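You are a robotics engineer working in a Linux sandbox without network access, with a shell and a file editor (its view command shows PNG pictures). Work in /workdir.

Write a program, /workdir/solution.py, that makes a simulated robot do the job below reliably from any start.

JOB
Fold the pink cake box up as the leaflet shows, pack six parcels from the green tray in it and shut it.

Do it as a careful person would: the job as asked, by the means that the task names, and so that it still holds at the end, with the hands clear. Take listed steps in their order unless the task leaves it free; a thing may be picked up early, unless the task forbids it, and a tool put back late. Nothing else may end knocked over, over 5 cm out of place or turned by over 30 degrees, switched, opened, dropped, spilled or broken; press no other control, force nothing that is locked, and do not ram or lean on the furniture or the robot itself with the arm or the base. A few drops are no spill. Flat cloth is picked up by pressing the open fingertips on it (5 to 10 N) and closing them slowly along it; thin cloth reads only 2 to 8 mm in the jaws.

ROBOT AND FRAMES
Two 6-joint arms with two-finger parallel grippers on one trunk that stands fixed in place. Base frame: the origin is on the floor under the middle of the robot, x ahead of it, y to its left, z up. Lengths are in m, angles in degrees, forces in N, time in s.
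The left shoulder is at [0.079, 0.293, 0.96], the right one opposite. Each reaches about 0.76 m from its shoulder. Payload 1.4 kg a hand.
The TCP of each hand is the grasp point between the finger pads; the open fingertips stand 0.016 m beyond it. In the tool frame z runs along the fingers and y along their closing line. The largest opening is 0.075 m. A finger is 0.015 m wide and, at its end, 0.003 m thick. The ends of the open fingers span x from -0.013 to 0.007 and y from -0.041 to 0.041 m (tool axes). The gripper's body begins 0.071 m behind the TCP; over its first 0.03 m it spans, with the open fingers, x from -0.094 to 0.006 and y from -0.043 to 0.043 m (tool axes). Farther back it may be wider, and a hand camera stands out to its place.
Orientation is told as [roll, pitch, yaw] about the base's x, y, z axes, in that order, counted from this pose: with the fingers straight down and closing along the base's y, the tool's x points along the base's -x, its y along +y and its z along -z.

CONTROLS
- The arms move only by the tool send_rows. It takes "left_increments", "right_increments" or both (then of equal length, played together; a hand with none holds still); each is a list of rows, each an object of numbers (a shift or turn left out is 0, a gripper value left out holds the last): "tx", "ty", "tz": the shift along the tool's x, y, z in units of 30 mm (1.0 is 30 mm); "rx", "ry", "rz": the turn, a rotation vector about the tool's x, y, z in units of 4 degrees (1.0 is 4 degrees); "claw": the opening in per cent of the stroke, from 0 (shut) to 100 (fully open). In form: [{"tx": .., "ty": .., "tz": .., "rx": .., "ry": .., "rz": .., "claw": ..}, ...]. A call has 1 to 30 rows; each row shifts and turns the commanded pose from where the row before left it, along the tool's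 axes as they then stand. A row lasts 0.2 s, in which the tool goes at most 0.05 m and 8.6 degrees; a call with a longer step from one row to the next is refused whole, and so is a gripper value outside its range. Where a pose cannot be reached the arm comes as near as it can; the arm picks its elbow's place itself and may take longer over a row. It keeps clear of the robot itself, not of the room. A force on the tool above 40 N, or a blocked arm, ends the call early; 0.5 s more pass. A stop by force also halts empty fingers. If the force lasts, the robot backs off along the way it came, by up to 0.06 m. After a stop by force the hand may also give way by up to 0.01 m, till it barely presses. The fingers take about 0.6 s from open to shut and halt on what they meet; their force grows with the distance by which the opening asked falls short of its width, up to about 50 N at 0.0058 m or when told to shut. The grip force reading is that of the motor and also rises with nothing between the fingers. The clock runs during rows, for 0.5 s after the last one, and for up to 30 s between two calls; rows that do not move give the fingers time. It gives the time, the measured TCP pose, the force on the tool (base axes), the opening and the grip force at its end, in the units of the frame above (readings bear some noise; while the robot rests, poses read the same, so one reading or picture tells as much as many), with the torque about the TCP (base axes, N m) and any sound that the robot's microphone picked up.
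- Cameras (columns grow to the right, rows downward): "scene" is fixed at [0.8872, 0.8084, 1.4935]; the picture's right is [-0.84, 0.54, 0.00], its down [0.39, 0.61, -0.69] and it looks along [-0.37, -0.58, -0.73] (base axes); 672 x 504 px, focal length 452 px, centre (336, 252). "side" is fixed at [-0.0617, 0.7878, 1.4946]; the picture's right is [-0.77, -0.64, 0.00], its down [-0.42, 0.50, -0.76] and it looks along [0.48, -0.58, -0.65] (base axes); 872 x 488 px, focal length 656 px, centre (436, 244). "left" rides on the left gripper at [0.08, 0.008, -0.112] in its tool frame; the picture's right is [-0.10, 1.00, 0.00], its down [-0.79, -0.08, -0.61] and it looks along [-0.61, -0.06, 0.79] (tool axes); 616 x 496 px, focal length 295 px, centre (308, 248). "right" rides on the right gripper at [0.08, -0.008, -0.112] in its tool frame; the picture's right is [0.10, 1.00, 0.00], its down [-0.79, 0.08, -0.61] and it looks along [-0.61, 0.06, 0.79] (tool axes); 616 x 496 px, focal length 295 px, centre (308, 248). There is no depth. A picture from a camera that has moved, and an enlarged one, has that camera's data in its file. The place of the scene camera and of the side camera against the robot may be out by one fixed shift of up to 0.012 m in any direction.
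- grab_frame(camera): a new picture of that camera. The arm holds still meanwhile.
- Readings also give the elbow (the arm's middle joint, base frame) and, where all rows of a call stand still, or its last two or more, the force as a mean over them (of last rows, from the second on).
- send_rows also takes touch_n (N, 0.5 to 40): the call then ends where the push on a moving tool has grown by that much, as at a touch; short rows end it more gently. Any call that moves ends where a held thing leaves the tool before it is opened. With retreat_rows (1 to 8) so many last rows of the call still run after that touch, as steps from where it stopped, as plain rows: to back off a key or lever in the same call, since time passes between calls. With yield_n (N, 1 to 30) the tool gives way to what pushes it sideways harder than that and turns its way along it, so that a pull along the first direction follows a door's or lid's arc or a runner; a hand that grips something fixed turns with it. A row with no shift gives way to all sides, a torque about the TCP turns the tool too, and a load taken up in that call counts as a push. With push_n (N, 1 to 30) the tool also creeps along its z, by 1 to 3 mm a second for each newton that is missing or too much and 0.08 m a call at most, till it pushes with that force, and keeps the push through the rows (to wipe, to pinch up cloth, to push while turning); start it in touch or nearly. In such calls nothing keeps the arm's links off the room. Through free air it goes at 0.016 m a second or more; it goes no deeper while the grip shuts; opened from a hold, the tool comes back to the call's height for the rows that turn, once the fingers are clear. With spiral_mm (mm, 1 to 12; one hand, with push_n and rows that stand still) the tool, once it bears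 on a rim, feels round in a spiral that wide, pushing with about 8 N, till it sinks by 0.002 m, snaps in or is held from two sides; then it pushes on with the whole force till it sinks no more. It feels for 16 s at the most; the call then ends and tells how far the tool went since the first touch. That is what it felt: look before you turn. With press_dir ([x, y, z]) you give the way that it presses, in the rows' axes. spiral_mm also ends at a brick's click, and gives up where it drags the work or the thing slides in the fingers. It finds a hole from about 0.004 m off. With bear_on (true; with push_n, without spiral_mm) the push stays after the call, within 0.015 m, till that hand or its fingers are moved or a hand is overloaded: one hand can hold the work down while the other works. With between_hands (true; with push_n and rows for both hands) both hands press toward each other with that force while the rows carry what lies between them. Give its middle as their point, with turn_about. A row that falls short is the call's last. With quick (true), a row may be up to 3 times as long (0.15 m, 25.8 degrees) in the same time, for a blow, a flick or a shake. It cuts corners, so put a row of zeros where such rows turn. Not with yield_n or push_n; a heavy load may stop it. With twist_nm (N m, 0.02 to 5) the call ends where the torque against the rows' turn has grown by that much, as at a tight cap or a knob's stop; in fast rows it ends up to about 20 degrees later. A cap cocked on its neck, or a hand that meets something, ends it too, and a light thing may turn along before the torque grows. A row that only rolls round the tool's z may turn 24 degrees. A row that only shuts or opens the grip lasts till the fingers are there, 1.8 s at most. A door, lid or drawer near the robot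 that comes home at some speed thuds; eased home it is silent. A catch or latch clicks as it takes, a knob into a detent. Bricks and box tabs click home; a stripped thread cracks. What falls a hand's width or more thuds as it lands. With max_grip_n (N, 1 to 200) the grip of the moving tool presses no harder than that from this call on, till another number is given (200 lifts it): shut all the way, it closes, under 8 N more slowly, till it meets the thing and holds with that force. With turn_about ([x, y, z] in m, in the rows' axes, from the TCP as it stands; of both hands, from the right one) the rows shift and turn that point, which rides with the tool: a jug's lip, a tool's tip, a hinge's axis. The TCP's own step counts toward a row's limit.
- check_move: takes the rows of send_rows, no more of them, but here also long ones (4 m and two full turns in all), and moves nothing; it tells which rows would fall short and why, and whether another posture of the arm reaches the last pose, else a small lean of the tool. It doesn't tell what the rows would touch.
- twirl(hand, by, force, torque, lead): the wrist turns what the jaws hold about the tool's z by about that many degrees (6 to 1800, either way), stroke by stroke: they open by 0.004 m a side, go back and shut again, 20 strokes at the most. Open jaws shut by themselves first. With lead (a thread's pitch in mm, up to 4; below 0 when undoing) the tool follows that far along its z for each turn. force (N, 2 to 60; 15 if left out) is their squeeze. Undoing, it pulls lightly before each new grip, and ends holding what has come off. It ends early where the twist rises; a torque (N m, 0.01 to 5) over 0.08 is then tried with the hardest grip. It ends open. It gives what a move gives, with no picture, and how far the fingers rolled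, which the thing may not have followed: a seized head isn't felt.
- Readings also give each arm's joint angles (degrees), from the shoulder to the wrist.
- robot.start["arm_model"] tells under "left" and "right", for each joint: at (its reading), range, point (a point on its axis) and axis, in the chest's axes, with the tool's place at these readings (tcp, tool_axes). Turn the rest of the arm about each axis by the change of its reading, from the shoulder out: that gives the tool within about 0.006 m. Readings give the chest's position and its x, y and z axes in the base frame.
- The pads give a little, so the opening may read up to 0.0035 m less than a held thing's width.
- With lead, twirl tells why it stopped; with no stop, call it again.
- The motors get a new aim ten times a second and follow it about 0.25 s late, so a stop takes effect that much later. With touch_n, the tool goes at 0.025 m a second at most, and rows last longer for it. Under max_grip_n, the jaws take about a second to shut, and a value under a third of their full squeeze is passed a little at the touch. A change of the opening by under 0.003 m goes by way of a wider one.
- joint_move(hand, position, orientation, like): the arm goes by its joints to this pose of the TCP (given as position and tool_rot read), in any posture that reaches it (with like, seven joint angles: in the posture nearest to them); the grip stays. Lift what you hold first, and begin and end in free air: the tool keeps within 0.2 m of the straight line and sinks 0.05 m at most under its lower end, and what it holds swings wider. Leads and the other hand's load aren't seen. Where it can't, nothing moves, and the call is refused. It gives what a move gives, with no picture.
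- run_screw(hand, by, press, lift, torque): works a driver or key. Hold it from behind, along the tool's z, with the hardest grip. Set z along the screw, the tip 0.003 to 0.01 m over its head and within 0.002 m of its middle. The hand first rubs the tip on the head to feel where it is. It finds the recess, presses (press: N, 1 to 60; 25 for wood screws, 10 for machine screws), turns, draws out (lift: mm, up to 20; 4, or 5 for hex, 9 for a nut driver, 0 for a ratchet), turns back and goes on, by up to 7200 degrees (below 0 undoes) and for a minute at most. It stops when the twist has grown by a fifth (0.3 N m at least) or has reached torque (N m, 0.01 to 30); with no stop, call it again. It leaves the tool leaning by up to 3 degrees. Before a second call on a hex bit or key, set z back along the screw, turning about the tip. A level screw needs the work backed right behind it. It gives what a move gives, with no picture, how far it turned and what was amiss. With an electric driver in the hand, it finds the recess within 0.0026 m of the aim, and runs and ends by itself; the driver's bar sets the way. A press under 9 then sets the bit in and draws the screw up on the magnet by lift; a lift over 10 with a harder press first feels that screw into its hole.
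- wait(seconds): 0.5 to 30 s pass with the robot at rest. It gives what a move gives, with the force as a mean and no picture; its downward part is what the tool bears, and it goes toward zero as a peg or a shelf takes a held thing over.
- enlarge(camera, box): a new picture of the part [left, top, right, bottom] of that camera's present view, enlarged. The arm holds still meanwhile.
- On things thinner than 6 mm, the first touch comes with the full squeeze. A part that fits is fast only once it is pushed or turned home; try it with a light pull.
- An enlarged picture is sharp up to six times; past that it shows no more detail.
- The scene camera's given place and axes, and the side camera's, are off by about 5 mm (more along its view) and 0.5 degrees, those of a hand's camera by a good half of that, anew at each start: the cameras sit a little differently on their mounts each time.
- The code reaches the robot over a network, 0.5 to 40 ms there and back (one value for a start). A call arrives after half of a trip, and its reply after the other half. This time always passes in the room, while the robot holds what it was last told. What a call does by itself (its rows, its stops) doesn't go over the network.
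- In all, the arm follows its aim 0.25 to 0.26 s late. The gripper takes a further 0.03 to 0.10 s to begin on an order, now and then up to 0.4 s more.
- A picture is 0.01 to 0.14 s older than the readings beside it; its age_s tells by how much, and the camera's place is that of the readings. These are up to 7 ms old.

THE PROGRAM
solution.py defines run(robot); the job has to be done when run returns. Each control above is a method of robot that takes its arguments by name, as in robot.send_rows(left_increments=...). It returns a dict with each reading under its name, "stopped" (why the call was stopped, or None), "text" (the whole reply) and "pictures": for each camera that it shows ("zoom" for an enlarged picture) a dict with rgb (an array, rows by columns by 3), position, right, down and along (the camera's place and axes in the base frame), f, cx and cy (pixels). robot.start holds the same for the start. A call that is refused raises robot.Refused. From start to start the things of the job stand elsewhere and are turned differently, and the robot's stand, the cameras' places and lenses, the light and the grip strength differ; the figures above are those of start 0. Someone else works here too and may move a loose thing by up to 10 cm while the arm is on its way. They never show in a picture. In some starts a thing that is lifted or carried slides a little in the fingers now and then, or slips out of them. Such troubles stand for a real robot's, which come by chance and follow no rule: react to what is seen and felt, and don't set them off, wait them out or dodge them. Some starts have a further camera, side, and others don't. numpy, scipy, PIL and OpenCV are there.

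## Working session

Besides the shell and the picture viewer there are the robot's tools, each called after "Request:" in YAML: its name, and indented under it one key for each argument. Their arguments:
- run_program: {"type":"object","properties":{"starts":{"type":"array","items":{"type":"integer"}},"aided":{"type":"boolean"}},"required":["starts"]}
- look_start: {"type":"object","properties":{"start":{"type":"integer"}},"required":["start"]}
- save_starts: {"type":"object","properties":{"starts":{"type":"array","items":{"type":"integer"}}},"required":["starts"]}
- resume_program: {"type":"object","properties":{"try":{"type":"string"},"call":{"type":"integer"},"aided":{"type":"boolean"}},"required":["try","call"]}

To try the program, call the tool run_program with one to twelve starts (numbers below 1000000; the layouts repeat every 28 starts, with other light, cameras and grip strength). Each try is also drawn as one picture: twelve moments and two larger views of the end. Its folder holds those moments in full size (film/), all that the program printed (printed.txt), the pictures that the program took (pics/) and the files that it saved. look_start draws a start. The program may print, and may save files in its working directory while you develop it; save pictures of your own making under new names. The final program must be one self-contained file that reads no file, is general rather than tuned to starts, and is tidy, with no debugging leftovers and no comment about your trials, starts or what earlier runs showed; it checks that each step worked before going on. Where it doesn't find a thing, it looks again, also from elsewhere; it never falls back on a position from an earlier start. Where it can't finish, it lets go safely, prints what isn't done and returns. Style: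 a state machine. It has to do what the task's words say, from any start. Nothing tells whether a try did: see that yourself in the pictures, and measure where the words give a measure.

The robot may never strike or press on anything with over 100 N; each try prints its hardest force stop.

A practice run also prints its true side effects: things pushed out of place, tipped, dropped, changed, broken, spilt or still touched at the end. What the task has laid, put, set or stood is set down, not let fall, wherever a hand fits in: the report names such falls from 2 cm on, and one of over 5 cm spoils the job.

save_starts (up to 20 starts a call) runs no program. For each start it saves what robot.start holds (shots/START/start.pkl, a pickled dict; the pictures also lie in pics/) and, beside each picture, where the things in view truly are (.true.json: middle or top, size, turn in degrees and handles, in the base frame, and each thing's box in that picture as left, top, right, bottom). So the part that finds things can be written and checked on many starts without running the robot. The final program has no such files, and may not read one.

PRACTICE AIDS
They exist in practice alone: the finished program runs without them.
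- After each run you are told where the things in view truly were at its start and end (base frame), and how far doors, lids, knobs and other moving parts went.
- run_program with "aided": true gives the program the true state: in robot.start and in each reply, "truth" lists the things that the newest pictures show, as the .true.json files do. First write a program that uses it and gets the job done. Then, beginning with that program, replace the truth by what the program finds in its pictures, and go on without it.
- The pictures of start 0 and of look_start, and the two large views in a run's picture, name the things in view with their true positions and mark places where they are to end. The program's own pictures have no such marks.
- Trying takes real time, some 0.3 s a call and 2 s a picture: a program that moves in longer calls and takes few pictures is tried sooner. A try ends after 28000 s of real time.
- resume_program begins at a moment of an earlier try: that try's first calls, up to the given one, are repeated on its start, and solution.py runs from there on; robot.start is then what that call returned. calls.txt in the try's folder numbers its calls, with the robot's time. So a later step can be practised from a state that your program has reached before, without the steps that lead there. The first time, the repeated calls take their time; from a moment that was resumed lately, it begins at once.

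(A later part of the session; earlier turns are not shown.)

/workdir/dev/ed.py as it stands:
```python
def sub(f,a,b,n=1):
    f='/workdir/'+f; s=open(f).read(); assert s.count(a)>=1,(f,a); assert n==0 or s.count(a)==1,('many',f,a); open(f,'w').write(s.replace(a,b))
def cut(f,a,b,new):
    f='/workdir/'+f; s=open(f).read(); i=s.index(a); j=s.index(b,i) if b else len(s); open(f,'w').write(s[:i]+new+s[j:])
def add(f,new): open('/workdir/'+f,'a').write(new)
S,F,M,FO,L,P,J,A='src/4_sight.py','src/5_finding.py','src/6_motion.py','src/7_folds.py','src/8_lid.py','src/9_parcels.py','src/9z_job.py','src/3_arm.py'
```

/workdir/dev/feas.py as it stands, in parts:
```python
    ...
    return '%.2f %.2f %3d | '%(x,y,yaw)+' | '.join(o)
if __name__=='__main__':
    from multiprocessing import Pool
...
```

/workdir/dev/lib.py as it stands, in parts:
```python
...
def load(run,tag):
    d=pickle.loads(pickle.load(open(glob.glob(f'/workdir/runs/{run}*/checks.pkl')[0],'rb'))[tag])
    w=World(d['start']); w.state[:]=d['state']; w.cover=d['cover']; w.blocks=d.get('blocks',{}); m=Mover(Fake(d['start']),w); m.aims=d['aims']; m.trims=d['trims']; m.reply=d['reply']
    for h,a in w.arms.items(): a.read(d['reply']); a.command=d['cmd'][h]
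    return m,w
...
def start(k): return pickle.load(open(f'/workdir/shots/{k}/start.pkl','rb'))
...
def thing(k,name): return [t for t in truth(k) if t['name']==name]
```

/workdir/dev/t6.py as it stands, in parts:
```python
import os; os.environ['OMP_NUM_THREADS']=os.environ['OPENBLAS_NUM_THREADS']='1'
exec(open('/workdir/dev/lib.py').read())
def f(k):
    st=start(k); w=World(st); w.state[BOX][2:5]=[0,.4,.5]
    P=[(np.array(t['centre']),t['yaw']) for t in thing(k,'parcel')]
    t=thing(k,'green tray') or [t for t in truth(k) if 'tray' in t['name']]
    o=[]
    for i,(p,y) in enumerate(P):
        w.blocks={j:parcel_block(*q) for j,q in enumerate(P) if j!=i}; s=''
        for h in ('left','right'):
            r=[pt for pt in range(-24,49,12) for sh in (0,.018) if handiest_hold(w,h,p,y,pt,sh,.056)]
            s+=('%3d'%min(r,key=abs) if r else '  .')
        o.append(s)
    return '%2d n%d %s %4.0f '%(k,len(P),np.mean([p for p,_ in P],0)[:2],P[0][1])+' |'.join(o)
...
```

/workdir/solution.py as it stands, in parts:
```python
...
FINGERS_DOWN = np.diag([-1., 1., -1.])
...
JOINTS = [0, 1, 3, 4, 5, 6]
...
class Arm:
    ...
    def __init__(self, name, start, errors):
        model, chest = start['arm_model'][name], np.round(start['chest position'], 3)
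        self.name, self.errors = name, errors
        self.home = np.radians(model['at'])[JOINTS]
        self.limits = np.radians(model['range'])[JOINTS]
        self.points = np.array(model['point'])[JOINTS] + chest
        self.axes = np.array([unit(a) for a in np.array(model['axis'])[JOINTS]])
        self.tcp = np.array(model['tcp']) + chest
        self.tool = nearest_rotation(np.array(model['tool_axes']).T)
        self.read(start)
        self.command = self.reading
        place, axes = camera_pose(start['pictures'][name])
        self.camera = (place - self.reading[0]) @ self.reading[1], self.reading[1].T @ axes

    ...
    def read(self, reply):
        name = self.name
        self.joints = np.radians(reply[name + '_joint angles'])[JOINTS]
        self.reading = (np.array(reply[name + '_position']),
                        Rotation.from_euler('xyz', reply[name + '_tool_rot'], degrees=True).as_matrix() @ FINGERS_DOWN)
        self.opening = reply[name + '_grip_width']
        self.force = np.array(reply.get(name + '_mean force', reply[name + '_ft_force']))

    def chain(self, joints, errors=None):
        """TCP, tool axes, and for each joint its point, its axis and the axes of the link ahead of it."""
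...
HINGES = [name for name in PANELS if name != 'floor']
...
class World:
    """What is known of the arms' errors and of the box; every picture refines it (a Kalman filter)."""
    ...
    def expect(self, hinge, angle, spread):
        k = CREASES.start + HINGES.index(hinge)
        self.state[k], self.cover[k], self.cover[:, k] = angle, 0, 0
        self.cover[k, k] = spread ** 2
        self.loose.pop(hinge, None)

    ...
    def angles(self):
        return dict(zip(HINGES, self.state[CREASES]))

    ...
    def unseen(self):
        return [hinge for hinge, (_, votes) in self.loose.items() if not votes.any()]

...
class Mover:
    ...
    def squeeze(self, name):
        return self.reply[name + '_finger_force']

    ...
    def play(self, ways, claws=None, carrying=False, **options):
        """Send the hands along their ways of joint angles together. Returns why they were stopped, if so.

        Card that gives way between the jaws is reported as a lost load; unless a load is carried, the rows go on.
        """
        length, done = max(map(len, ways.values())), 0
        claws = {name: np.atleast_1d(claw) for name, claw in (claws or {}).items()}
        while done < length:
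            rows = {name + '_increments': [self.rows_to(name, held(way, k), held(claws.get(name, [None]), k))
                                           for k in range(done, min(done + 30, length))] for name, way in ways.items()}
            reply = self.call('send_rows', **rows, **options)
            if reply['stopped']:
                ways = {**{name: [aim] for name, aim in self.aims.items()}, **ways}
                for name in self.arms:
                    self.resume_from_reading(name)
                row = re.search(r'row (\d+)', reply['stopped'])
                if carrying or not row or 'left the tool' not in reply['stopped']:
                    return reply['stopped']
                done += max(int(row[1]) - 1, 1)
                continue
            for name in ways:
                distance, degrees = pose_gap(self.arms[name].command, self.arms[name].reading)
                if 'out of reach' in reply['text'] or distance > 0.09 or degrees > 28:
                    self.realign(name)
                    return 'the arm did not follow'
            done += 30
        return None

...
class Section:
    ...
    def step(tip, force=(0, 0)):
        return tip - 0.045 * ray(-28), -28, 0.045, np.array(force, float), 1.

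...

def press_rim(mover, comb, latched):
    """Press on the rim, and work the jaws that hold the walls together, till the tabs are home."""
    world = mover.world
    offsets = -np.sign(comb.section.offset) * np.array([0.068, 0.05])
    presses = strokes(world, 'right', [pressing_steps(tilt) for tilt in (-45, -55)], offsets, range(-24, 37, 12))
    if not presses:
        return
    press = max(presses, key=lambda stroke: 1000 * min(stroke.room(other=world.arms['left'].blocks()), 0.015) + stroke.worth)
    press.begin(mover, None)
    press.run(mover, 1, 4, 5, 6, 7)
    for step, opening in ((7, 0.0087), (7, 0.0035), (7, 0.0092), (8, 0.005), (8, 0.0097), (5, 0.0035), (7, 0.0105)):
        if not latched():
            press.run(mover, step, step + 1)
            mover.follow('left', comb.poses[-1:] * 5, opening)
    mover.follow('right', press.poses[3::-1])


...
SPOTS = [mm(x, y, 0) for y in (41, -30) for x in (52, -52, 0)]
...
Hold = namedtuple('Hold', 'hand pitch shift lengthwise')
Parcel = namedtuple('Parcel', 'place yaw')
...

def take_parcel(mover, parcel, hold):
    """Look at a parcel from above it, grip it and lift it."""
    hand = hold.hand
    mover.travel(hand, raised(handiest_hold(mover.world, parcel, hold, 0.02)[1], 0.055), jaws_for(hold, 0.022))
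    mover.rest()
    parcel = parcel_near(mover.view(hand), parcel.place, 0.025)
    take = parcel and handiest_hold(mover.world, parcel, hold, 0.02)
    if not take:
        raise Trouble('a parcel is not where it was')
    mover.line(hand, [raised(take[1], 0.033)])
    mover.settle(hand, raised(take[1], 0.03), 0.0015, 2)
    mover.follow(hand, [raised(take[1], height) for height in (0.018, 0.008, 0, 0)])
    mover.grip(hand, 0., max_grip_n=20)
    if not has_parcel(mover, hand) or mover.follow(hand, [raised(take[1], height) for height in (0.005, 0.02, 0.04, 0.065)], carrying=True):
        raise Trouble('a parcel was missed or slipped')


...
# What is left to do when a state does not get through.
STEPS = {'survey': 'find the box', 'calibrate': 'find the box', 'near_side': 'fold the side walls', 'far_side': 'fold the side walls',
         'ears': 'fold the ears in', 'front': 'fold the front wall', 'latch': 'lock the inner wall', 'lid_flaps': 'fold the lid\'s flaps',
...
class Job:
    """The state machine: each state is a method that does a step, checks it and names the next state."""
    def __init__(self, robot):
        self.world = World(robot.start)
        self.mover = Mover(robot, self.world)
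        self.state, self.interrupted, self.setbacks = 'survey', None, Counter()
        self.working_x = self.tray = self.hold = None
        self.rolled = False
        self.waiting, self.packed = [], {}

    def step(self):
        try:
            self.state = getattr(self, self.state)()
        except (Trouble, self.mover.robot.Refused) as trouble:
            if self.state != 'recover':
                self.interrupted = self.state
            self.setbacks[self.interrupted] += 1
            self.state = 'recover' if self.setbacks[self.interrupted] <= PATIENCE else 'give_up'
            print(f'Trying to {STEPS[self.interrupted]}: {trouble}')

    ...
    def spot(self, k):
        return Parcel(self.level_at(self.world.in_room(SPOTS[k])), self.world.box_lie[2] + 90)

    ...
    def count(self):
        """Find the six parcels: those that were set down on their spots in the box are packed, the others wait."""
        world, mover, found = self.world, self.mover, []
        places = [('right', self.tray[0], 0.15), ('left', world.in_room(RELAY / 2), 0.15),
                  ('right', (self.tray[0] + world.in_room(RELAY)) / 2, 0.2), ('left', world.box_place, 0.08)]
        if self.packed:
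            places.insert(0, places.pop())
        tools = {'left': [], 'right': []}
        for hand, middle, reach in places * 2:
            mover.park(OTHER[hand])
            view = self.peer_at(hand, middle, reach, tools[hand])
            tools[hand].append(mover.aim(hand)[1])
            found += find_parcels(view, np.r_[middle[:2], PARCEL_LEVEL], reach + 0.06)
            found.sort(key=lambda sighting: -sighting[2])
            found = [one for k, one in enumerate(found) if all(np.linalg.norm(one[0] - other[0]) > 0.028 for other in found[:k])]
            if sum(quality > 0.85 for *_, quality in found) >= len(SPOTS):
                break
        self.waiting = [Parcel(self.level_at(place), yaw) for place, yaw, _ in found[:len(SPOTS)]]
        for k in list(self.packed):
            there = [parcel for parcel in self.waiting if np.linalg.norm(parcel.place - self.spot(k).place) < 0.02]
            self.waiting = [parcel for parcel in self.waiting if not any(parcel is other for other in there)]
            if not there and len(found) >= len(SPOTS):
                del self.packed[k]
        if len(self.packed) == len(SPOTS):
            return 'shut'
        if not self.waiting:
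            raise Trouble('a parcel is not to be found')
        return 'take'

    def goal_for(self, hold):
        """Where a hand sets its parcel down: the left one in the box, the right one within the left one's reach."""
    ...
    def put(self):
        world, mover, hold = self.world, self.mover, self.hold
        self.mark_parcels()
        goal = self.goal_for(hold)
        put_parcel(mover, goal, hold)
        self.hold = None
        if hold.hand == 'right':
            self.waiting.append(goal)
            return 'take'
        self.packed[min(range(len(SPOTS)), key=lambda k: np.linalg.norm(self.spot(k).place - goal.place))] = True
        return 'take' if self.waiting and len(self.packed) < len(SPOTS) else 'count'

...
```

```bash
cd /workdir && wc -l src/* && python3 - <<'E'
exec(open('/workdir/dev/ed.py').read())
sub(J,"self.waiting, self.packed = [], {}","self.waiting, self.packed = [], set()")
sub(J,"del self.packed[k]","self.packed.remove(k)")
sub(J,"self.packed[min(range(len(SPOTS)), key=lambda k: np.linalg.norm(self.spot(k).place - goal.place))] = True","self.packed.add(min(range(len(SPOTS)), key=lambda k: np.linalg.norm(self.spot(k).place - goal.place)))")
sub(J,'''            if self.state != 'recover':
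                self.interrupted = self.state
''','''            if self.state in ('give_up', 'leave'):
                self.state = 'leave' if self.state == 'give_up' else 'done'
                return
            if self.state != 'recover':
                self.interrupted = self.state
''')
E
cp dev/dev.py dev/dev_old.py; cat > dev/dev.py <<'E'

# ======== dev only
import pickle, base64, zlib, sys, time, traceback
np.set_printoptions(suppress=True,linewidth=200,precision=2)
LOG=[]; _print=print; SPY=[]
def note(*a): LOG.append('%d '%(SPY[0].n if SPY else 0)+' '.join(map(str,a)))
def print(*a): note('!!',*a)
SHORT={'near':'left side','far':'right side','near wing':'left lid wing','far wing':'right lid wing','rim':'wall top','inner':'inner wall','front':'front wall','back':'back wall','near front ear':'left front ear','far front ear':'right front ear','near back ear':'left back ear','far back ear':'right back ear','lid':'box lid','tuck':'lid flap'}
def true_angles(truth): return {k:t['now'] for k,v in SHORT.items() for t in truth or [] if t['name'].endswith(v) and 'now' in t}
def true_box(truth): return next(([*t['centre'][:2],t['yaw']] for t in truth or [] if t['name']=='pink cake box'),None)
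def ab(k): return ''.join(x[0] for x in k.split()) if ' ' in k else k[:3]
class Spy:
    def __init__(s,robot,n=0): s._r=robot; s.n=n; s.start=robot.start; s.Refused=robot.Refused; s.log=[]; s.truth=None; s.world=None; s.time=0
    def __getattr__(s,k):
        f=getattr(s._r,k)
        def g(**a):
            where=[]; fr=sys._getframe(1)
            while fr:
                if fr.f_code.co_name=='step': break
                where.append((fr.f_code.co_name,fr.f_lineno)); fr=fr.f_back
            try: r=f(**a)
            except s.Refused as e: note('REFUSED',k,str(e)[:150]); raise
            s.n+=1; s.time=r.get('time',s.time)
            s.log.append(dict(n=s.n,call=k,where=where,args={x:(len(y) if isinstance(y,list) and x.endswith('ments') else y) for x,y in a.items()},reply={x:y for x,y in r.items() if x not in('pictures','text')},state=s.world.state.copy(),aims={h:j.copy() for h,j in s.mover.aims.items()}))
            if r.get('truth'): s.truth=r['truth']
            tag='<'.join(x for x,_ in where if x not in('call','play','follow','run'))[:40]
            if r.get('stopped'): note('STOP',tag,r['stopped'][:70])
            if r.get('heard'): note('heard',r['heard'],tag)
            if 'out of reach' in r['text']: note('OUT OF REACH',tag)
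            return r
        return g
LOOKS=[]; CHECKS={}
_study,_fit=World.study,World.fit_box
def fit(w,v,r): w.last=_fit(w,v,r); return w.last
def study(w,v,*a):
    spy=SPY[0]; lie=w.box_lie
    LOOKS.append(dict(n=spy.n,cam=v.arm.name if v.arm else 'scene',state=w.state.copy(),cover=w.cover.astype('f4'),loose=dict(w.loose),args=a))
    ok=_study(w,v,*a); T=true_angles(spy.truth); B=true_box(spy.truth); LOOKS[-1].update(ok=ok,fit=w.last)
    fr=sys._getframe(1)
    while fr.f_code.co_name in('glance','look','confirm','begin'): fr=fr.f_back
    note('  see',LOOKS[-1]['cam'][0],fr.f_code.co_name,'%.2f/%d'%w.last,'' if ok else 'BAD','d',((w.box_lie-lie)*[1e3,1e3,1]).round().astype(int),
         *(['e',((w.box_lie-B)*[1e3,1e3,1]).round().astype(int)] if B else []),
         *['%s=%.0f%s'%(ab(k),w.angles[k],'(%.0f)'%T[k] if k in T else '') for k in HINGES if k in w.loose or k in T and abs(T[k]-w.angles[k])>6])
    return ok
World.study,World.fit_box=study,fit
JOB=('state','interrupted','setbacks','working_x','tray','hold','rolled','waiting','packed')
def plain(r): return {k:v for k,v in r.items() if k not in('pictures','truth')}
def checkpoint(job):
    m,w=job.mover,job.world; st=plain(m.robot.start); st['pictures']={c:{k:(v if k!='rgb' else v.shape) for k,v in p.items()} for c,p in m.robot.start['pictures'].items()}
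    j={k:v for k,v in vars(job).items() if k not in('world','mover')}; j['hold']=job.hold and tuple(job.hold); j['waiting']=[tuple(p) for p in job.waiting]
    CHECKS[m.robot.n]=pickle.dumps(dict(n=m.robot.n,start=st,state=w.state,cover=w.cover,blocks=w.blocks,loose=w.loose,aims=m.aims,trims=m.trims,pins=m.pins,cmd={h:a.command for h,a in w.arms.items()},reply=plain(m.reply),job=j))
def restore(robot,d):
    spy=Spy(robot,d['n']); spy.start=d['start']
    for p in spy.start['pictures'].values(): p['rgb']=np.zeros(p['rgb'],'u1')
    job=Job(spy); w,m=job.world,job.mover; vars(job).update(d['job']); job.hold=job.hold and Hold(*job.hold); job.waiting=[Parcel(*p) for p in job.waiting]
    w.state[:]=d['state']; w.cover,w.blocks,w.loose=d['cover'],d['blocks'],d['loose']; m.aims,m.trims,m.reply,m.pins=d['aims'],d['trims'],d['reply'],d['pins']
    for h,a in w.arms.items(): a.read(d['reply']); a.command=d['cmd'][h]
    return job
def dump(spy):
    pickle.dump(CHECKS,open('checks.pkl','wb')); pickle.dump((plain(spy.start),{c:{k:v for k,v in p.items() if k!='rgb'} for c,p in spy.start['pictures'].items()},spy.log,LOOKS),open('log.pkl','wb'))
    open('log.txt','w').write('\n'.join(LOG)+'\n')
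def run(robot):
    job=restore(robot,pickle.loads(zlib.decompress(base64.b64decode(RESUME)))) if RESUME else Job(Spy(robot))
    spy=job.mover.robot; SPY[:]=[spy]; spy.world,spy.mover=job.world,job.mover
    try:
        while job.state not in('done',UNTIL) and sum(job.setbacks.values())<MOST_SETBACKS:
            checkpoint(job); note('STATE',job.state,'t=%.0f'%spy.time,(job.world.box_lie*[1e3,1e3,1]).round().astype(int),' '.join('%s=%.0f'%(ab(k),v) for k,v in true_angles(spy.truth).items() if abs(v)>2))
            job.step()
    except Exception: note('CRASH','\n'.join(l[:150] for l in traceback.format_exc().split('\n')[-9:] if '^^' not in l))
    finally: note('END',job.state,'t=%.0f'%spy.time); dump(spy); _print(LOG[-1][:100],dict(job.setbacks))
E
cat > build.py <<'E'
#!/usr/bin/env python3
"""build.py            pure source
build.py dev [until=state] [most=n] [from=run:call] [extra=file]"""
import sys,glob,pickle,base64,zlib
s=''.join(open(f).read() for f in sorted(glob.glob('/workdir/src/*.py')))
if len(sys.argv)>1:
    o=dict(a.split('=') for a in sys.argv[2:]); res=''
    if 'from' in o:
        r,n=o['from'].split(':'); d=glob.glob(f'/workdir/runs/{r}*')[0]; print(d)
        res=base64.b64encode(zlib.compress(pickle.load(open(d+'/checks.pkl','rb'))[int(n)])).decode()
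    s+=open('/workdir/dev/dev.py').read()+(open(o['extra']).read() if 'extra' in o else '')+f'\nRESUME="{res}"\nUNTIL={o.get("until")!r}\nMOST_SETBACKS={o.get("most",6)}\n'
compile(s,'s','exec'); open('/workdir/solution.py','w').write(s)
E
cat > dev/dry.py <<'E'
"""kinematic dry run: dry.py starts..."""
import os,sys; os.environ['OMP_NUM_THREADS']=os.environ['OPENBLAS_NUM_THREADS']='1'
exec(open('/workdir/dev/lib.py').read()); cv2.setNumThreads(1)
import traceback
class Refused(Exception): pass
class Mock:
    Refused=Refused
    def __init__(s,k):
        s.start=start(k); s.w=World(s.start); s.A=s.w.arms; s.t=0; s.n=0; s.pics=0; s.open={h:.075 for h in s.A}; s.job=None; s.low=[]
    def reply(s,**x):
        r=dict(stopped=None,text='',time=s.t,**x); s.n+=1
        for h,a in s.A.items():
            p,R=a.chain(a.joints)[:2]; j=np.zeros(7); j[JOINTS]=np.degrees(a.joints)
            grip=s.job.state in('take','put') and s.open[h]<.001
            r.update({h+'_position':p,h+'_tool_rot':Rotation.from_matrix(R@FINGERS_DOWN).as_euler('xyz',degrees=True),h+'_joint angles':j,h+'_grip_width':.035 if grip else s.open[h],h+'_ft_force':[0,0,0],h+'_finger_force':20*grip})
        return r
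    def send_rows(s,**a):
        n=0
        for h,arm in s.A.items():
            for row in a.get(h+'_increments',[]):
                if 'claw' in row: s.open[h]=row['claw']*.00075
            if h+'_increments' in a: n=len(a[h+'_increments']); arm.joints=s.job.mover.aims[h].copy()
        assert 0<n<=30; s.t+=.2*n+.5
        return s.reply(**({'heard':'click'} if sys._getframe(4).f_code.co_name=='press_rim' else {}))
    def wait(s,seconds): s.t+=seconds; return s.reply()
    def joint_move(s,**a): return s.reply()
    def grab_frame(s,camera): s.pics+=1; return dict(pictures={camera:s.start['pictures'][camera]})
    def enlarge(s,camera,box): s.pics+=1; return dict(pictures={'zoom':s.start['pictures'][camera]})
def dry(k):
    global find_parcels,find_tray,print,parcel_near
    out=[]; print=lambda *a:out.append(' '.join(map(str,a))); R=Mock(k); job=R.job=Job(R); w=job.world
    A={h:0 for h in HINGES}; tray=thing(k,'green tray'); P=[Parcel(np.array(t['centre']),t['yaw']) for t in thing(k,'parcel')]
    def study(w,v,*a):
        for h in w.unseen():
            ang,votes=w.loose[h]
            if 'ear' in h: A[h]=-12 if ang[-1]<20 else 89
            elif h=='inner': A[h]=14
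            elif h=='front': A[h]=45 if ang[0]<10 else 90
            elif h=='back': A[h]=20 if ang[0]<5 else 41
            else: A[h]=22 if A[h]<8 else 52 if A[h]<36 else 90
            w.expect(h,A[h],2); w.loose[h]=ang,votes+1
        return True
    World.study=study; World.fit_fingertips=lambda *a:2; World.__doc__=''
    find_parcels=lambda v,m,r:[(p.place,p.yaw,1.2) for p in ([job.spot(i) for i in job.packed]+P)[:6]]
    parcel_near=lambda v,place,d:min(P+[job.goal_for(Hold('right',0,0,False))],key=lambda p:np.linalg.norm(p.place-place))._replace(place=place) if 0 else PN[0]
    PN=[None]; tp=globals().setdefault('_tp',take_parcel)
    def take(m,p,h): PN[0]=p; out.append(h.hand[0]+'%d'%h.pitch+'s'*(h.shift>0)+'L'*h.lengthwise); tp(m,p,h)
    globals()['take_parcel']=take
    job.see_tray=job.mark_tray; t0=time.time()
    try:
        while job.state!='done' and sum(job.setbacks.values())<4:
            s0=job.state; job.step()
            if s0 in('survey','near_side','far_side'): out.append(str((w.box_lie*[1e3,1e3,1]).round().astype(int)))
    except Exception: out.append(traceback.format_exc()[-700:])
    return '%d: %s | %s t=%.0f calls %d pics %d cpu %.0f'%(k,' '.join(out),job.state,R.t,R.n,R.pics,time.time()-t0)
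if __name__=='__main__':
    from multiprocessing import Pool
    with Pool(2) as p:
        for r in p.imap(dry,[int(a) for a in sys.argv[1:]]): sys.stdout.write(r+'\n'); sys.stdout.flush()
E
time python3 dev/dry.py 18 0
```

```text
    67 src/1_basics.py
    91 src/2_box.py
   206 src/3_arm.py
   399 src/4_sight.py
   109 src/5_finding.py
   303 src/6_motion.py
   522 src/7_folds.py
   187 src/8_lid.py
    92 src/9_parcels.py
   325 src/9z_job.py
  2301 total
18: [430 110   3] [395 207   3] [400 220  -7] r12 l0 r12 l0 r12 l0 r12 l0 r12 l0 r12 l0 | done t=849 calls 469 pics 102 cpu 43
0: [500 285 -12] [387 285 -12] [400 265  -7] l24 l24 l36 l24 l36 r12 l0 | done t=743 calls 403 pics 94 cpu 38
real	0m44.261s
user	1m21.093s
sys	0m0.220s
```

```bash
cd /workdir && ./build.py dev most=5 && (python3 dev/dry.py $(seq 1 27) > dry.txt 2>&1 &)
```

```text
(no output)
```

Request:
run_program:
  starts: [18,0,5,23]
  aided: true

```text
start 18: the program ran to its end; ended at 365 s after 216 calls; force stops 2, the hardest at 40 N; side effects: cake box left dust is still touched; cake box right side is still touched; picture: runs/069_start18/film.png
truly, at the start (base frame, m): pink cake box middle [0.433, 0.112, 0.721], turned 5.0 degrees; parcel middle [0.474, -0.32, 0.733], turned 89.0 degrees; pink cake box inside top [0.433, 0.114, 0.723], turned 5.0 degrees; parcel middle [0.481, -0.227, 0.733], turned 82.0 degrees; parcel middle [0.396, -0.315, 0.733], turned 84.0 degrees; parcel middle [0.403, -0.221, 0.733], turned 91.0 degrees; parcel middle [0.318, -0.309, 0.733], turned 88.0 degrees; parcel middle [0.325, -0.215, 0.733], turned 83.0 degrees; pink cake box left front ear middle [0.324, -0.01, 0.721], turned to -0.0 degrees (shut 90.0, open 0.0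); pink cake box left side middle [0.315, 0.102, 0.721], turned to 0.0 degrees (shut 90.0, open 0.0); pink cake box front wall middle [0.443, 0.001, 0.721], turned to -0.0 degrees (shut 90.0, open 0.0); pink cake box wall top middle [0.445, -0.026, 0.721], turned to -0.0 degrees (shut 90.0, open 0.0); pink cake box inner wall middle [0.448, -0.054, 0.721], turned to -0.0 degrees (shut 90.0, open 0.0); pink cake box left back ear middle [0.305, 0.212, 0.721], turned to 0.0 degrees (shut 90.0, open 0.0); green tray middle [0.399, -0.268, 0.726], turned 86.0 degrees; pink cake box back wall middle [0.424, 0.223, 0.721], turned to -0.0 degrees (shut 90.0, open 0.0)
truly, at the end (base frame, m): pink cake box middle [0.299, 0.286, 0.972], turned 17.0 degrees; parcel middle [0.474, -0.32, 0.733], turned 89.0 degrees; pink cake box inside top [0.299, 0.284, 0.973], turned 17.0 degrees; parcel middle [0.481, -0.227, 0.733], turned 82.0 degrees; parcel middle [0.396, -0.315, 0.733], turned 84.0 degrees; parcel middle [0.403, -0.221, 0.733], turned 91.0 degrees; parcel middle [0.318, -0.309, 0.733], turned 88.0 degrees; parcel middle [0.325, -0.215, 0.733], turned 83.0 degrees; pink cake box right side middle [0.379, 0.286, 1.034], turned to 82.2 degrees (shut 90.0, open 0.0); pink cake box right back ear middle [0.33, 0.256, 1.123], turned to -39.8 degrees (shut 90.0, open 0.0); pink cake box right front ear middle [0.448, 0.328, 0.956], turned to -13.8 degrees (shut 90.0, open 0.0); pink cake box right lid wing middle [0.296, 0.335, 1.124], turned to -0.8 degrees (shut 90.0, open 0.0); pink cake box back wall middle [0.238, 0.242, 1.053], turned to 14.8 degrees (shut 90.0, open 0.0); pink cake box front wall middle [0.365, 0.319, 0.889], turned to 15.8 degrees (shut 90.0, open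 0.0); pink cake box wall top middle [0.384, 0.321, 0.869], turned to 4.6 degrees (shut 90.0, open 0.0); pink cake box lid middle [0.218, 0.307, 1.053], turned to -130.2 degrees (shut 90.0, open 0.0)
truly, parts that move: pink cake box left front ear turns from 90 (shut) to 0 (open) degrees: -0 at the start, -26.9 to 0.6 on the way, -7.8 at the end; pink cake box left side turns from 90 (shut) to 0 (open) degrees: 0 at the start, 0 to 147.7 on the way, 85.8 at the end; pink cake box front wall turns from 90 (shut) to 0 (open) degrees: -0 at the start, -1.3 to 35.4 on the way, 15.8 at the end; pink cake box wall top turns from 90 (shut) to 0 (open) degrees: -0 at the start, -1 to 15.3 on the way, 4.6 at the end; pink cake box inner wall turns from 90 (shut) to 0 (open) degrees: -0 at the start, -0.5 to 2 on the way, 2 at the end; pink cake box left back ear turns from 90 (shut) to 0 (open) degrees: 0 at the start, -27.2 to 0.8 on the way, -8 at the end; pink cake box back wall turns from 90 (shut) to 0 (open) degrees: -0 at the start, -44.9 to 59.5 on the way, 14.8 at the end; pink cake box left lid wing turns from 90 (shut) to 0 (open) degrees: 0 at the start, 0 to 0 on the way, 0 at the end
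216 END recover t=365 {'far_side': 5}

start 0: the program ran to its end; ended at 1030 s after 560 calls; force stops 4, the hardest at 40 N; side effects: none; picture: runs/069_start0/film.png
truly, at the start (base frame, m): pink cake box middle [0.498, 0.286, 0.721], turned -14.0 degrees; parcel middle [0.421, -0.111, 0.733], turned -44.0 degrees; pink cake box inside top [0.498, 0.288, 0.723], turned -14.0 degrees; parcel middle [0.491, -0.174, 0.733], turned -37.0 degrees; parcel middle [0.44, -0.232, 0.733], turned -46.0 degrees; parcel middle [0.543, -0.115, 0.733], turned -45.0 degrees; parcel middle [0.473, -0.053, 0.733], turned -40.0 degrees; parcel middle [0.369, -0.17, 0.733], turned -39.0 degrees; pink cake box left front ear middle [0.355, 0.205, 0.721], turned to -0.0 degrees (shut 90.0, open 0.0); pink cake box wall top middle [0.464, 0.151, 0.721], turned to -0.0 degrees (shut 90.0, open 0.0); pink cake box inner wall middle [0.458, 0.124, 0.721], turned to -0.0 degrees (shut 90.0, open 0.0); pink cake box front wall middle [0.471, 0.178, 0.721], turned to -0.0 degrees (shut 90.0, open 0.0); pink cake box left side middle [0.382, 0.315, 0.721], turned to 0.0 degrees (shut 90.0, open 0.0); pink cake box right front ear middle [0.586, 0.148, 0.721], turned to -0.0 degrees (shut 90.0, open 0.0); pink cake box left back ear middle [0.409, 0.422, 0.721], turned to 0.0 degrees (shut 90.0, open 0.0); pink cake box right side middle [0.613, 0.257, 0.721], turned to 0.0 degrees (shut 90.0, open 0.0)
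truly, at the end (base frame, m): pink cake box middle [0.409, 0.268, 0.722], turned -6.0 degrees; parcel middle [0.421, -0.111, 0.733], turned -44.0 degrees; pink cake box inside top [0.409, 0.27, 0.723], turned -6.0 degrees; parcel middle [0.491, -0.174, 0.733], turned -37.0 degrees; parcel middle [0.44, -0.232, 0.733], turned -46.0 degrees; parcel middle [0.543, -0.115, 0.733], turned -45.0 degrees; parcel middle [0.473, -0.053, 0.733], turned -40.0 degrees; parcel middle [0.369, -0.17, 0.733], turned -39.0 degrees; pink cake box left side middle [0.307, 0.279, 0.745], turned to 72.1 degrees (shut 90.0, open 0.0); pink cake box left back ear middle [0.342, 0.358, 0.753], turned to 91.9 degrees (shut 90.0, open 0.0); pink cake box left front ear middle [0.326, 0.193, 0.754], turned to 89.8 degrees (shut 90.0, open 0.0); pink cake box back wall middle [0.421, 0.379, 0.722], turned to -0.0 degrees (shut 90.0, open 0.0); pink cake box front wall middle [0.397, 0.157, 0.722], turned to 0.0 degrees (shut 90.0, open 0.0); pink cake box wall top middle [0.394, 0.13, 0.722], turned to -0.1 degrees (shut 90.0, open 0.0); pink cake box right back ear middle [0.493, 0.343, 0.753], turned to 89.2 degrees (shut 90.0, open 0.0); pink cake box right front ear middle [0.473, 0.177, 0.753], turned to 88.9 degrees (shut 90.0, open 0.0)
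truly, parts that move: pink cake box left front ear turns from 90 (shut) to 0 (open) degrees: -0 at the start, -20.1 to 155.7 on the way, 89.8 at the end; pink cake box wall top turns from 90 (shut) to 0 (open) degrees: -0 at the start, -0.3 to 0.9 on the way, -0.1 at the end; pink cake box inner wall turns from 90 (shut) to 0 (open) degrees: -0 at the start, -0 to 1.5 on the way, 0.1 at the end; pink cake box front wall turns from 90 (shut) to 0 (open) degrees: -0 at the start, -2.6 to 0.6 on the way, 0 at the end; pink cake box left side turns from 90 (shut) to 0 (open) degrees: 0 at the start, 0 to 145.3 on the way, 72.1 at the end; pink cake box right front ear turns from 90 (shut) to 0 (open) degrees: -0 at the start, -12 to 155.7 on the way, 88.9 at the end; pink cake box left back ear turns from 90 (shut) to 0 (open) degrees: 0 at the start, -20.4 to 156.3 on the way, 91.9 at the end; pink cake box right side turns from 90 (shut) to 0 (open) degrees: 0 at the start, 0 to 140.3 on the way, 73.1 at the end
560 END recover t=1030 {'ears': 5}

start 5: the program ran to its end; ended at 1511 s after 728 calls; force stops 2, the hardest at 40 N; side effects: none; picture: runs/069_start5/film.png
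truly, at the start (base frame, m): pink cake box middle [0.504, 0.245, 0.721], turned 14.0 degrees; parcel middle [0.542, -0.203, 0.733], turned -20.0 degrees; pink cake box inside top [0.503, 0.246, 0.723], turned 14.0 degrees; parcel middle [0.564, -0.128, 0.733], turned -11.0 degrees; parcel middle [0.474, -0.102, 0.733], turned -18.0 degrees; parcel middle [0.452, -0.176, 0.733], turned -13.0 degrees; parcel middle [0.495, -0.027, 0.733], turned -14.0 degrees; parcel middle [0.586, -0.053, 0.733], turned -19.0 degrees; pink cake box left front ear middle [0.416, 0.107, 0.721], turned to -0.0 degrees (shut 90.0, open 0.0); pink cake box left side middle [0.388, 0.216, 0.721], turned to 0.0 degrees (shut 90.0, open 0.0); pink cake box front wall middle [0.531, 0.137, 0.721], turned to -0.0 degrees (shut 90.0, open 0.0); pink cake box left back ear middle [0.361, 0.323, 0.721], turned to 0.0 degrees (shut 90.0, open 0.0); pink cake box wall top middle [0.538, 0.11, 0.721], turned to -0.0 degrees (shut 90.0, open 0.0); pink cake box inner wall middle [0.544, 0.083, 0.721], turned to -0.0 degrees (shut 90.0, open 0.0); pink cake box back wall middle [0.477, 0.353, 0.721], turned to -0.0 degrees (shut 90.0, open 0.0); green tray middle [0.519, -0.115, 0.726], turned -16.0 degrees
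truly, at the end (base frame, m): pink cake box middle [0.404, 0.277, 0.722], turned -3.0 degrees; parcel middle [0.542, -0.203, 0.733], turned -20.0 degrees; pink cake box inside top [0.405, 0.279, 0.723], turned -3.0 degrees; parcel middle [0.564, -0.128, 0.733], turned -11.0 degrees; parcel middle [0.474, -0.102, 0.733], turned -18.0 degrees; parcel middle [0.452, -0.176, 0.733], turned -13.0 degrees; parcel middle [0.495, -0.027, 0.733], turned -14.0 degrees; parcel middle [0.586, -0.053, 0.733], turned -19.0 degrees; pink cake box left back ear middle [0.333, 0.364, 0.753], turned to 89.8 degrees (shut 90.0, open 0.0); pink cake box back wall middle [0.409, 0.389, 0.722], turned to -0.1 degrees (shut 90.0, open 0.0); pink cake box left side middle [0.303, 0.282, 0.745], turned to 72.6 degrees (shut 90.0, open 0.0); pink cake box right back ear middle [0.483, 0.357, 0.753], turned to 89.2 degrees (shut 90.0, open 0.0); pink cake box lid middle [0.414, 0.494, 0.721], turned to 0.1 degrees (shut 90.0, open 0.0); pink cake box left lid wing middle [0.305, 0.503, 0.722], turned to 0.1 degrees (shut 90.0, open 0.0); pink cake box left front ear middle [0.327, 0.198, 0.754], turned to 90.2 degrees (shut 90.0, open 0.0); pink cake box right side middle [0.506, 0.273, 0.745], turned to 73.7 degrees (shut 90.0, open 0.0)
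truly, parts that move: pink cake box left front ear turns from 90 (shut) to 0 (open) degrees: -0 at the start, -15.7 to 156.2 on the way, 90.2 at the end; pink cake box left side turns from 90 (shut) to 0 (open) degrees: 0 at the start, 0 to 143.4 on the way, 72.6 at the end; pink cake box front wall turns from 90 (shut) to 0 (open) degrees: -0 at the start, -5.1 to 0.6 on the way, -0 at the end; pink cake box left back ear turns from 90 (shut) to 0 (open) degrees: 0 at the start, -16.1 to 156 on the way, 89.8 at the end; pink cake box wall top turns from 90 (shut) to 0 (open) degrees: -0 at the start, -0.3 to 1.3 on the way, -0.1 at the end; pink cake box inner wall turns from 90 (shut) to 0 (open) degrees: -0 at the start, -0.2 to 2.6 on the way, 0.2 at the end; pink cake box back wall turns from 90 (shut) to 0 (open) degrees: -0 at the start, -0.1 to 1.2 on the way, -0.1 at the end; pink cake box left lid wing turns from 90 (shut) to 0 (open) degrees: 0 at the start, 0 to 0.1 on the way, 0.1 at the end
728 END recover t=1510 {'ears': 5}

start 23: the program ran to its end; ended at 530 s after 270 calls; force stops 1, the hardest at 42 N; side effects: none; picture: runs/069_start23/film.png
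truly, at the start (base frame, m): pink cake box middle [0.549, 0.25, 0.721], turned 37.0 degrees; parcel middle [0.625, -0.144, 0.733], turned -82.0 degrees; pink cake box inside top [0.548, 0.251, 0.723], turned 37.0 degrees; parcel middle [0.697, -0.045, 0.733], turned -85.0 degrees; parcel middle [0.619, -0.05, 0.733], turned -89.0 degrees; parcel middle [0.541, -0.055, 0.733], turned -84.0 degrees; parcel middle [0.547, -0.149, 0.733], turned -91.0 degrees; parcel middle [0.703, -0.139, 0.733], turned -90.0 degrees; pink cake box left side middle [0.454, 0.178, 0.721], turned to 0.0 degrees (shut 90.0, open 0.0); pink cake box left back ear middle [0.387, 0.267, 0.721], turned to 0.0 degrees (shut 90.0, open 0.0); pink cake box left front ear middle [0.522, 0.089, 0.721], turned to -0.0 degrees (shut 90.0, open 0.0); green tray middle [0.622, -0.097, 0.726], turned -87.0 degrees; pink cake box left lid wing middle [0.329, 0.36, 0.721], turned to 0.0 degrees (shut 90.0, open 0.0); pink cake box back wall middle [0.482, 0.339, 0.721], turned to -0.0 degrees (shut 90.0, open 0.0); pink cake box front wall middle [0.616, 0.161, 0.721], turned to -0.0 degrees (shut 90.0, open 0.0); pink cake box wall top middle [0.633, 0.139, 0.721], turned to -0.0 degrees (shut 90.0, open 0.0)
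truly, at the end (base frame, m): pink cake box middle [0.445, 0.25, 0.722], turned -2.0 degrees; parcel middle [0.625, -0.144, 0.733], turned -82.0 degrees; pink cake box inside top [0.445, 0.252, 0.723], turned -2.0 degrees; parcel middle [0.697, -0.045, 0.733], turned -85.0 degrees; parcel middle [0.619, -0.05, 0.733], turned -89.0 degrees; parcel middle [0.541, -0.055, 0.733], turned -84.0 degrees; parcel middle [0.547, -0.149, 0.733], turned -91.0 degrees; parcel middle [0.703, -0.139, 0.733], turned -90.0 degrees; pink cake box left side middle [0.349, 0.254, 0.746], turned to 86.4 degrees (shut 90.0, open 0.0); pink cake box left front ear middle [0.375, 0.169, 0.748], turned to 89.3 degrees (shut 90.0, open 0.0); pink cake box left back ear middle [0.349, 0.364, 0.746], turned to -8.3 degrees (shut 90.0, open 0.0); pink cake box back wall middle [0.449, 0.361, 0.722], turned to -0.1 degrees (shut 90.0, open 0.0); pink cake box front wall middle [0.44, 0.139, 0.722], turned to 0.0 degrees (shut 90.0, open 0.0); pink cake box wall top middle [0.439, 0.111, 0.722], turned to -0.0 degrees (shut 90.0, open 0.0); pink cake box right side middle [0.542, 0.246, 0.746], turned to 83.5 degrees (shut 90.0, open 0.0); pink cake box inner wall middle [0.438, 0.084, 0.722], turned to 0.1 degrees (shut 90.0, open 0.0)
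truly, parts that move: pink cake box left side turns from 90 (shut) to 0 (open) degrees: 0 at the start, 0 to 146.7 on the way, 86.4 at the end; pink cake box left back ear turns from 90 (shut) to 0 (open) degrees: 0 at the start, -24.2 to 0.2 on the way, -8.3 at the end; pink cake box left front ear turns from 90 (shut) to 0 (open) degrees: -0 at the start, -23.9 to 156.2 on the way, 89.3 at the end; pink cake box left lid wing turns from 90 (shut) to 0 (open) degrees: 0 at the start, 0 to 0 on the way, -0 at the end; pink cake box back wall turns from 90 (shut) to 0 (open) degrees: -0 at the start, -0.5 to 0.3 on the way, -0.1 at the end; pink cake box front wall turns from 90 (shut) to 0 (open) degrees: -0 at the start, -0.4 to 1.2 on the way, 0 at the end; pink cake box wall top turns from 90 (shut) to 0 (open) degrees: -0 at the start, -0.2 to 0.1 on the way, -0 at the end; pink cake box inner wall turns from 90 (shut) to 0 (open) degrees: -0 at the start, -0.1 to 0.3 on the way, 0.1 at the end
270 END recover t=530 {'ears': 5}
```

```bash
cd /workdir && cat dry.txt | cut -c1-230 | grep -v "^[0-9]*: \(\[[^]]*\] \)\{3\}[-rl0-9sL ]*| done" ; wc -l dry.txt; cat runs/069_start18/log.txt | cut -c1-150
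```

```text
8: [510 150   9] [445 206   9] [455 242  -7] Trying to fold the ears in: the near front ear is out of reach Trying to fold the ears in: the near front ear is out of reach Trying to fold the ears in: the near front ear is out of re
23: [550 255  36] [437 256  36] [450 245  -7] Trying to fold the ears in: the near front ear is out of reach Trying to fold the ears in: the near front ear is out of reach Trying to fold the ears in: the near front ear is out of r
27 dry.txt
0 STATE survey t=0 [0 0 0] 
0   see s survey 0.99/546  d [2 3 2]
0 STATE calibrate t=0 [432 113   5] 
4   see l calibrate 0.95/420  d [-2  2  0] e [-3  3  0]
7   see l calibrate 0.97/298  d [-2 -2  0] e [-5  1  0]
10   see l calibrate 1.00/191  d [-3  2  0] e [-7  3  0]
13   see l calibrate 0.98/159  d [1 0 0] e [-6  3  0]
17   see r calibrate 0.86/390  d [ 1 -1  0] e [-5  2  0]
20   see r calibrate 0.93/377  d [1 0 0] e [-4  2  0]
23   see r calibrate 0.92/335  d [ 0 -1  0] e [-4  1  0]
26   see r calibrate 0.86/244  d [-1  2  0] e [-5  2  0]
30 STATE near_side t=54 [428 114   5] 
33   see l pin 0.85/190  d [1 1 0] e [-4  4  0]
38   see l drag_blank 0.92/292  d [-2  1  0] e [-5  2  0]
41   see l nip 0.97/140  d [ 1 -4  0] e [-5 -2  0]
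50   see l nip 0.95/235  d [1 4 0] e [-5  2  0] nea=21(21)
51   see s nip 0.92/318  d [1 0 0] e [-5  2  0] nea=20(21)
54   see l nip 0.75/199  d [-2 -2  0] e [-6  0  0] nea=20(21)
64   see l nip 0.77/202  d [0 1 0] e [-8  0  0] nea=51(48) nfe=-1(0) nbe=-10(0)
65   see s nip 0.90/220  d [ 2 -1  0] e [-5  0  0] nea=50(48) nfe=-1(0) nbe=-1(0)
69   see l nip 0.85/182  d [ 0 -2  0] e [-5 -2  0] nea=50(48) nfe=-0(0) nbe=-1(0)
80   see l nip 0.80/188  d [-1  2  0] e [-6  1  0] nea=83(82) nfe=-7(1) nbe=-30(1)
81   see s nip 0.82/329  d [0 0 0] e [-5  1  0] nea=82(82) nfe=1(1) nbe=1(1)
84   see l nip 0.83/173  d [ 1 -1  0] e [-5  0  1] nea=82(82) nfe=1(1) nbe=1(1)
95   see l nip 0.86/203  d [-5 -1 -1] e [-6  0  0] nea=88(87) nfe=-9(-8) nbe=-16(-8)
96   see s nip 0.93/314  d [0 0 0] e [-5  0  0] nea=87(87) nfe=-9(-8) nbe=-8(-8)
96 STATE far_side t=167 [400 191   5] nea=87 nfe=-8 nbe=-8
99   see l slide_box 0.93/163  d [ 1 -2  0] e [-5 -2  0] nfe=-9(-8) nbe=-8(-8)
106   see l slide_box 0.93/196  d [1 0 0] e [-6 -1  0] nfe=-9(-8) nbe=-8(-8)
107   see s slide_box 0.94/271  d [0 1 0] e [-6  0  0] nfe=-9(-8) nbe=-8(-8)
110   see l nip 0.90/142  d [1 2 0] e [-5  2  1] nfe=-8 nbe=-8
119   see l nip 0.86/187  d [-3 -2 -1] e [-6 -1  0] far=20(20) nfe=-8(-8) nbe=-8(-8)
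120   see s nip 0.85/306  d [0 1 0] e [-6 -1  0] far=20(20) nfe=-8(-8) nbe=-8(-8)
123   see l nip 0.82/157  d [1 1 0] e [-5  0  0] far=20(20) nfe=-7 nbe=-8
133   see l nip 0.80/148  d [ 1 -2  0] e [-6 -1  0] far=51(50) ffe=-10(0) fbe=-14(1) nfe=-7 nbe=-8
134   see s nip 0.84/291  d [0 1 0] e [-6  0  0] far=52(50) ffe=-30(0) fbe=-3(1) nfe=-7 nbe=-8
137   see l nip 0.78/176  d [0 2 0] e [-5  2  0] far=52(50) ffe=-1(0) fbe=-4(1) nfe=-8 nbe=-8
144 STOP nip<fold_flap<far_side stopped in row 2 (left hand): the force on the tool passed its limit a
149   see l nip 0.78/216  d [-7 -1 -1] e [-5 -1  0] far=63(63) ffe=-0(0) fbe=-30(0) nfe=-8 nbe=-8(-8)
150   see s nip 0.81/268  d [0 1 0] e [-5  0  0] far=64(63) ffe=-0(0) fbe=-3(0) nfe=-8 nbe=-8(-8)
153   see l nip 0.73/163  d [0 2 0] e [-5  2  0] far=65(63) ffe=-0(0) fbe=-3(0) nfe=-8 nbe=-8
164   see l nip 0.72/235  d [ 0 -2  0] e [-6 -1  0] far=86(85) ffe=-6(-5) fbe=-30(-5) nfe=-8 nbe=-8(-8)
165   see s nip 0.74/281  d [0 1 0] e [-5  0  0] far=87(85) ffe=-6(-5) fbe=-8(-5) nfe=-8 nbe=-8(-8)
168   see l nip 0.78/109  d [0 2 0] e [-5  1  0] far=87(85) ffe=-6(-5) fbe=-8(-5) nfe=-8 nbe=-8
177 STOP nip<fold_flap<far_side stopped in row 2 (left hand): the force on the tool passed its limit a
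180   see l nip 0.04/112 BAD d [0 0 0] e [ 59 -10   1] far=95(84) ffe=-10(-11) fbe=-10(-11) nfe=-8 nbe=-8
180 !! Trying to fold the side walls: the box is not where it was
180 STATE recover t=292 [394 227  -7] nea=86 far=84 ffe=-11 fbe=-11
183   see l find_box 0.04/346 BAD d [0 0 0] e [ 27  35 -93] bac=0(-27) far=95(65) ffe=-10(-11) fbe=-10(-11) nfe=-8 nbe=-8
183   see l find_box 0.12/426 BAD d [0 0 0] e [ 27  35 -93] bac=0(-27) far=95(65) ffe=-10(-11) fbe=-10(-11) nfe=-8 nbe=-8
186   see l find_box 0.03/239 BAD d [0 0 0] e [-105  -31 -182] bac=0(-13) far=95(52) ffe=-10(-11) fbe=-10(-11) nfe=-8 nbe=-8
186   see l find_box 0.10/380 BAD d [0 0 0] e [-105  -31 -182] bac=0(-13) far=95(52) ffe=-10(-11) fbe=-10(-11) nfe=-8 nbe=-8
189   see l find_box 0.09/339 BAD d [0 0 0] e [ 27 -54 -20] bac=0(-13) far=95(66) ffe=-10(-11) fbe=-10(-11) nfe=-8 nbe=-8
189   see l find_box 0.08/349 BAD d [0 0 0] e [ 27 -54 -20] bac=0(-13) far=95(66) ffe=-10(-11) fbe=-10(-11) nfe=-8 nbe=-8
189 !! Trying to fold the side walls: the box is not to be found
189 STATE recover t=310 [394 227  -7] nea=86 far=66 bac=-13 ffe=-11 fbe=-11
192   see l find_box 0.10/369 BAD d [0 0 0] e [ 56   7 -86] bac=0(-38) far=95(49) ffe=-10(-11) fbe=-10(-11) nfe=-8 nbe=-8
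192   see l find_box 0.09/362 BAD d [0 0 0] e [ 56   7 -86] bac=0(-38) far=95(49) ffe=-10(-11) fbe=-10(-11) nfe=-8 nbe=-8
195   see l find_box 0.01/215 BAD d [0 0 0] e [ -94   23 -159] bac=0(-27) far=95(41) ffe=-10(-11) fbe=-10(-11) nfe=-8 nbe=-8
195   see l find_box 0.01/205 BAD d [0 0 0] e [ -94   23 -159] bac=0(-27) far=95(41) ffe=-10(-11) fbe=-10(-11) nfe=-8 nbe=-8
198   see l find_box 0.16/252 BAD d [0 0 0] e [ 45   9 -76] bac=0(-45) far=95(139) ffe=-10(-11) fbe=-10(-11) nfe=-8 nbe=-8
198   see l find_box 0.15/308 BAD d [0 0 0] e [ 45   9 -76] bac=0(-45) far=95(139) ffe=-10(-11) fbe=-10(-11) nfe=-8 nbe=-8
198 !! Trying to fold the side walls: the box is not to be found
198 STATE recover t=328 [394 227  -7] nea=86 far=139 bac=-45 ffe=-11 fbe=-11
201   see l find_box 0.07/309 BAD d [0 0 0] e [ 69  16 -72] fro=-1(6) bac=0(60) far=95(79) ffe=-10(-11) fbe=-10(-32) nfe=-8 nbe=-8
201   see l find_box 0.12/245 BAD d [0 0 0] e [ 69  16 -72] fro=-1(6) bac=0(60) far=95(79) ffe=-10(-11) fbe=-10(-32) nfe=-8 nbe=-8
204   see l find_box 0.06/191 BAD d [0 0 0] e [ -72   25 -156] bac=0(28) lid=-0(-118) far=95(47) ffe=-10(-11) fbe=-10(-38) nfe=-8 nbe=-8
204   see l find_box 0.07/210 BAD d [0 0 0] e [ -72   25 -156] bac=0(28) lid=-0(-118) far=95(47) ffe=-10(-11) fbe=-10(-38) nfe=-8 nbe=-8
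207   see l find_box 0.13/266 BAD d [0 0 0] e [ 77 -31 -49] bac=0(18) lid=-0(-121) far=95(102) ffe=-10(-11) fbe=-10(-24) nfe=-8 nbe=-8
207   see l find_box 0.13/251 BAD d [0 0 0] e [ 77 -31 -49] bac=0(18) lid=-0(-121) far=95(102) ffe=-10(-11) fbe=-10(-24) nfe=-8 nbe=-8
207 !! Trying to fold the side walls: the box is not to be found
207 STATE recover t=347 [394 227  -7] far=102 fro=4 bac=18 ffe=-11 fbe=-24 lid=-121
210   see l find_box 0.07/321 BAD d [0 0 0] e [127  -4 -46] fro=-1(35) rim=1(15) bac=0(19) lid=-0(-128) far=95(49) ffe=-10(-12) fbe=-10(-47) nfe=-8 nb
210   see l find_box 0.09/299 BAD d [0 0 0] e [127  -4 -46] fro=-1(35) rim=1(15) bac=0(19) lid=-0(-128) far=95(49) ffe=-10(-12) fbe=-10(-47) nfe=-8 nb
213   see l find_box 0.03/201 BAD d [0 0 0] e [  0  70 -98] fro=-1(16) bac=0(33) lid=-0(-140) far=95(-4) ffe=-10(-12) fbe=-10(-72) nfe=-8 nbe=-8
213   see l find_box 0.11/325 BAD d [0 0 0] e [  0  70 -98] fro=-1(16) bac=0(33) lid=-0(-140) far=95(-4) ffe=-10(-12) fbe=-10(-72) nfe=-8 nbe=-8
216   see l find_box 0.01/264 BAD d [0 0 0] e [ 95 -59 -24] fro=-1(16) bac=0(15) lid=-0(-130) far=95(82) ffe=-10(-14) fbe=-10(-40) nfe=-8 nbe=-8
216   see l find_box 0.06/319 BAD d [0 0 0] e [ 95 -59 -24] fro=-1(16) bac=0(15) lid=-0(-130) far=95(82) ffe=-10(-14) fbe=-10(-40) nfe=-8 nbe=-8
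216 !! Trying to fold the side walls: the box is not to be found
216 END recover t=365
```

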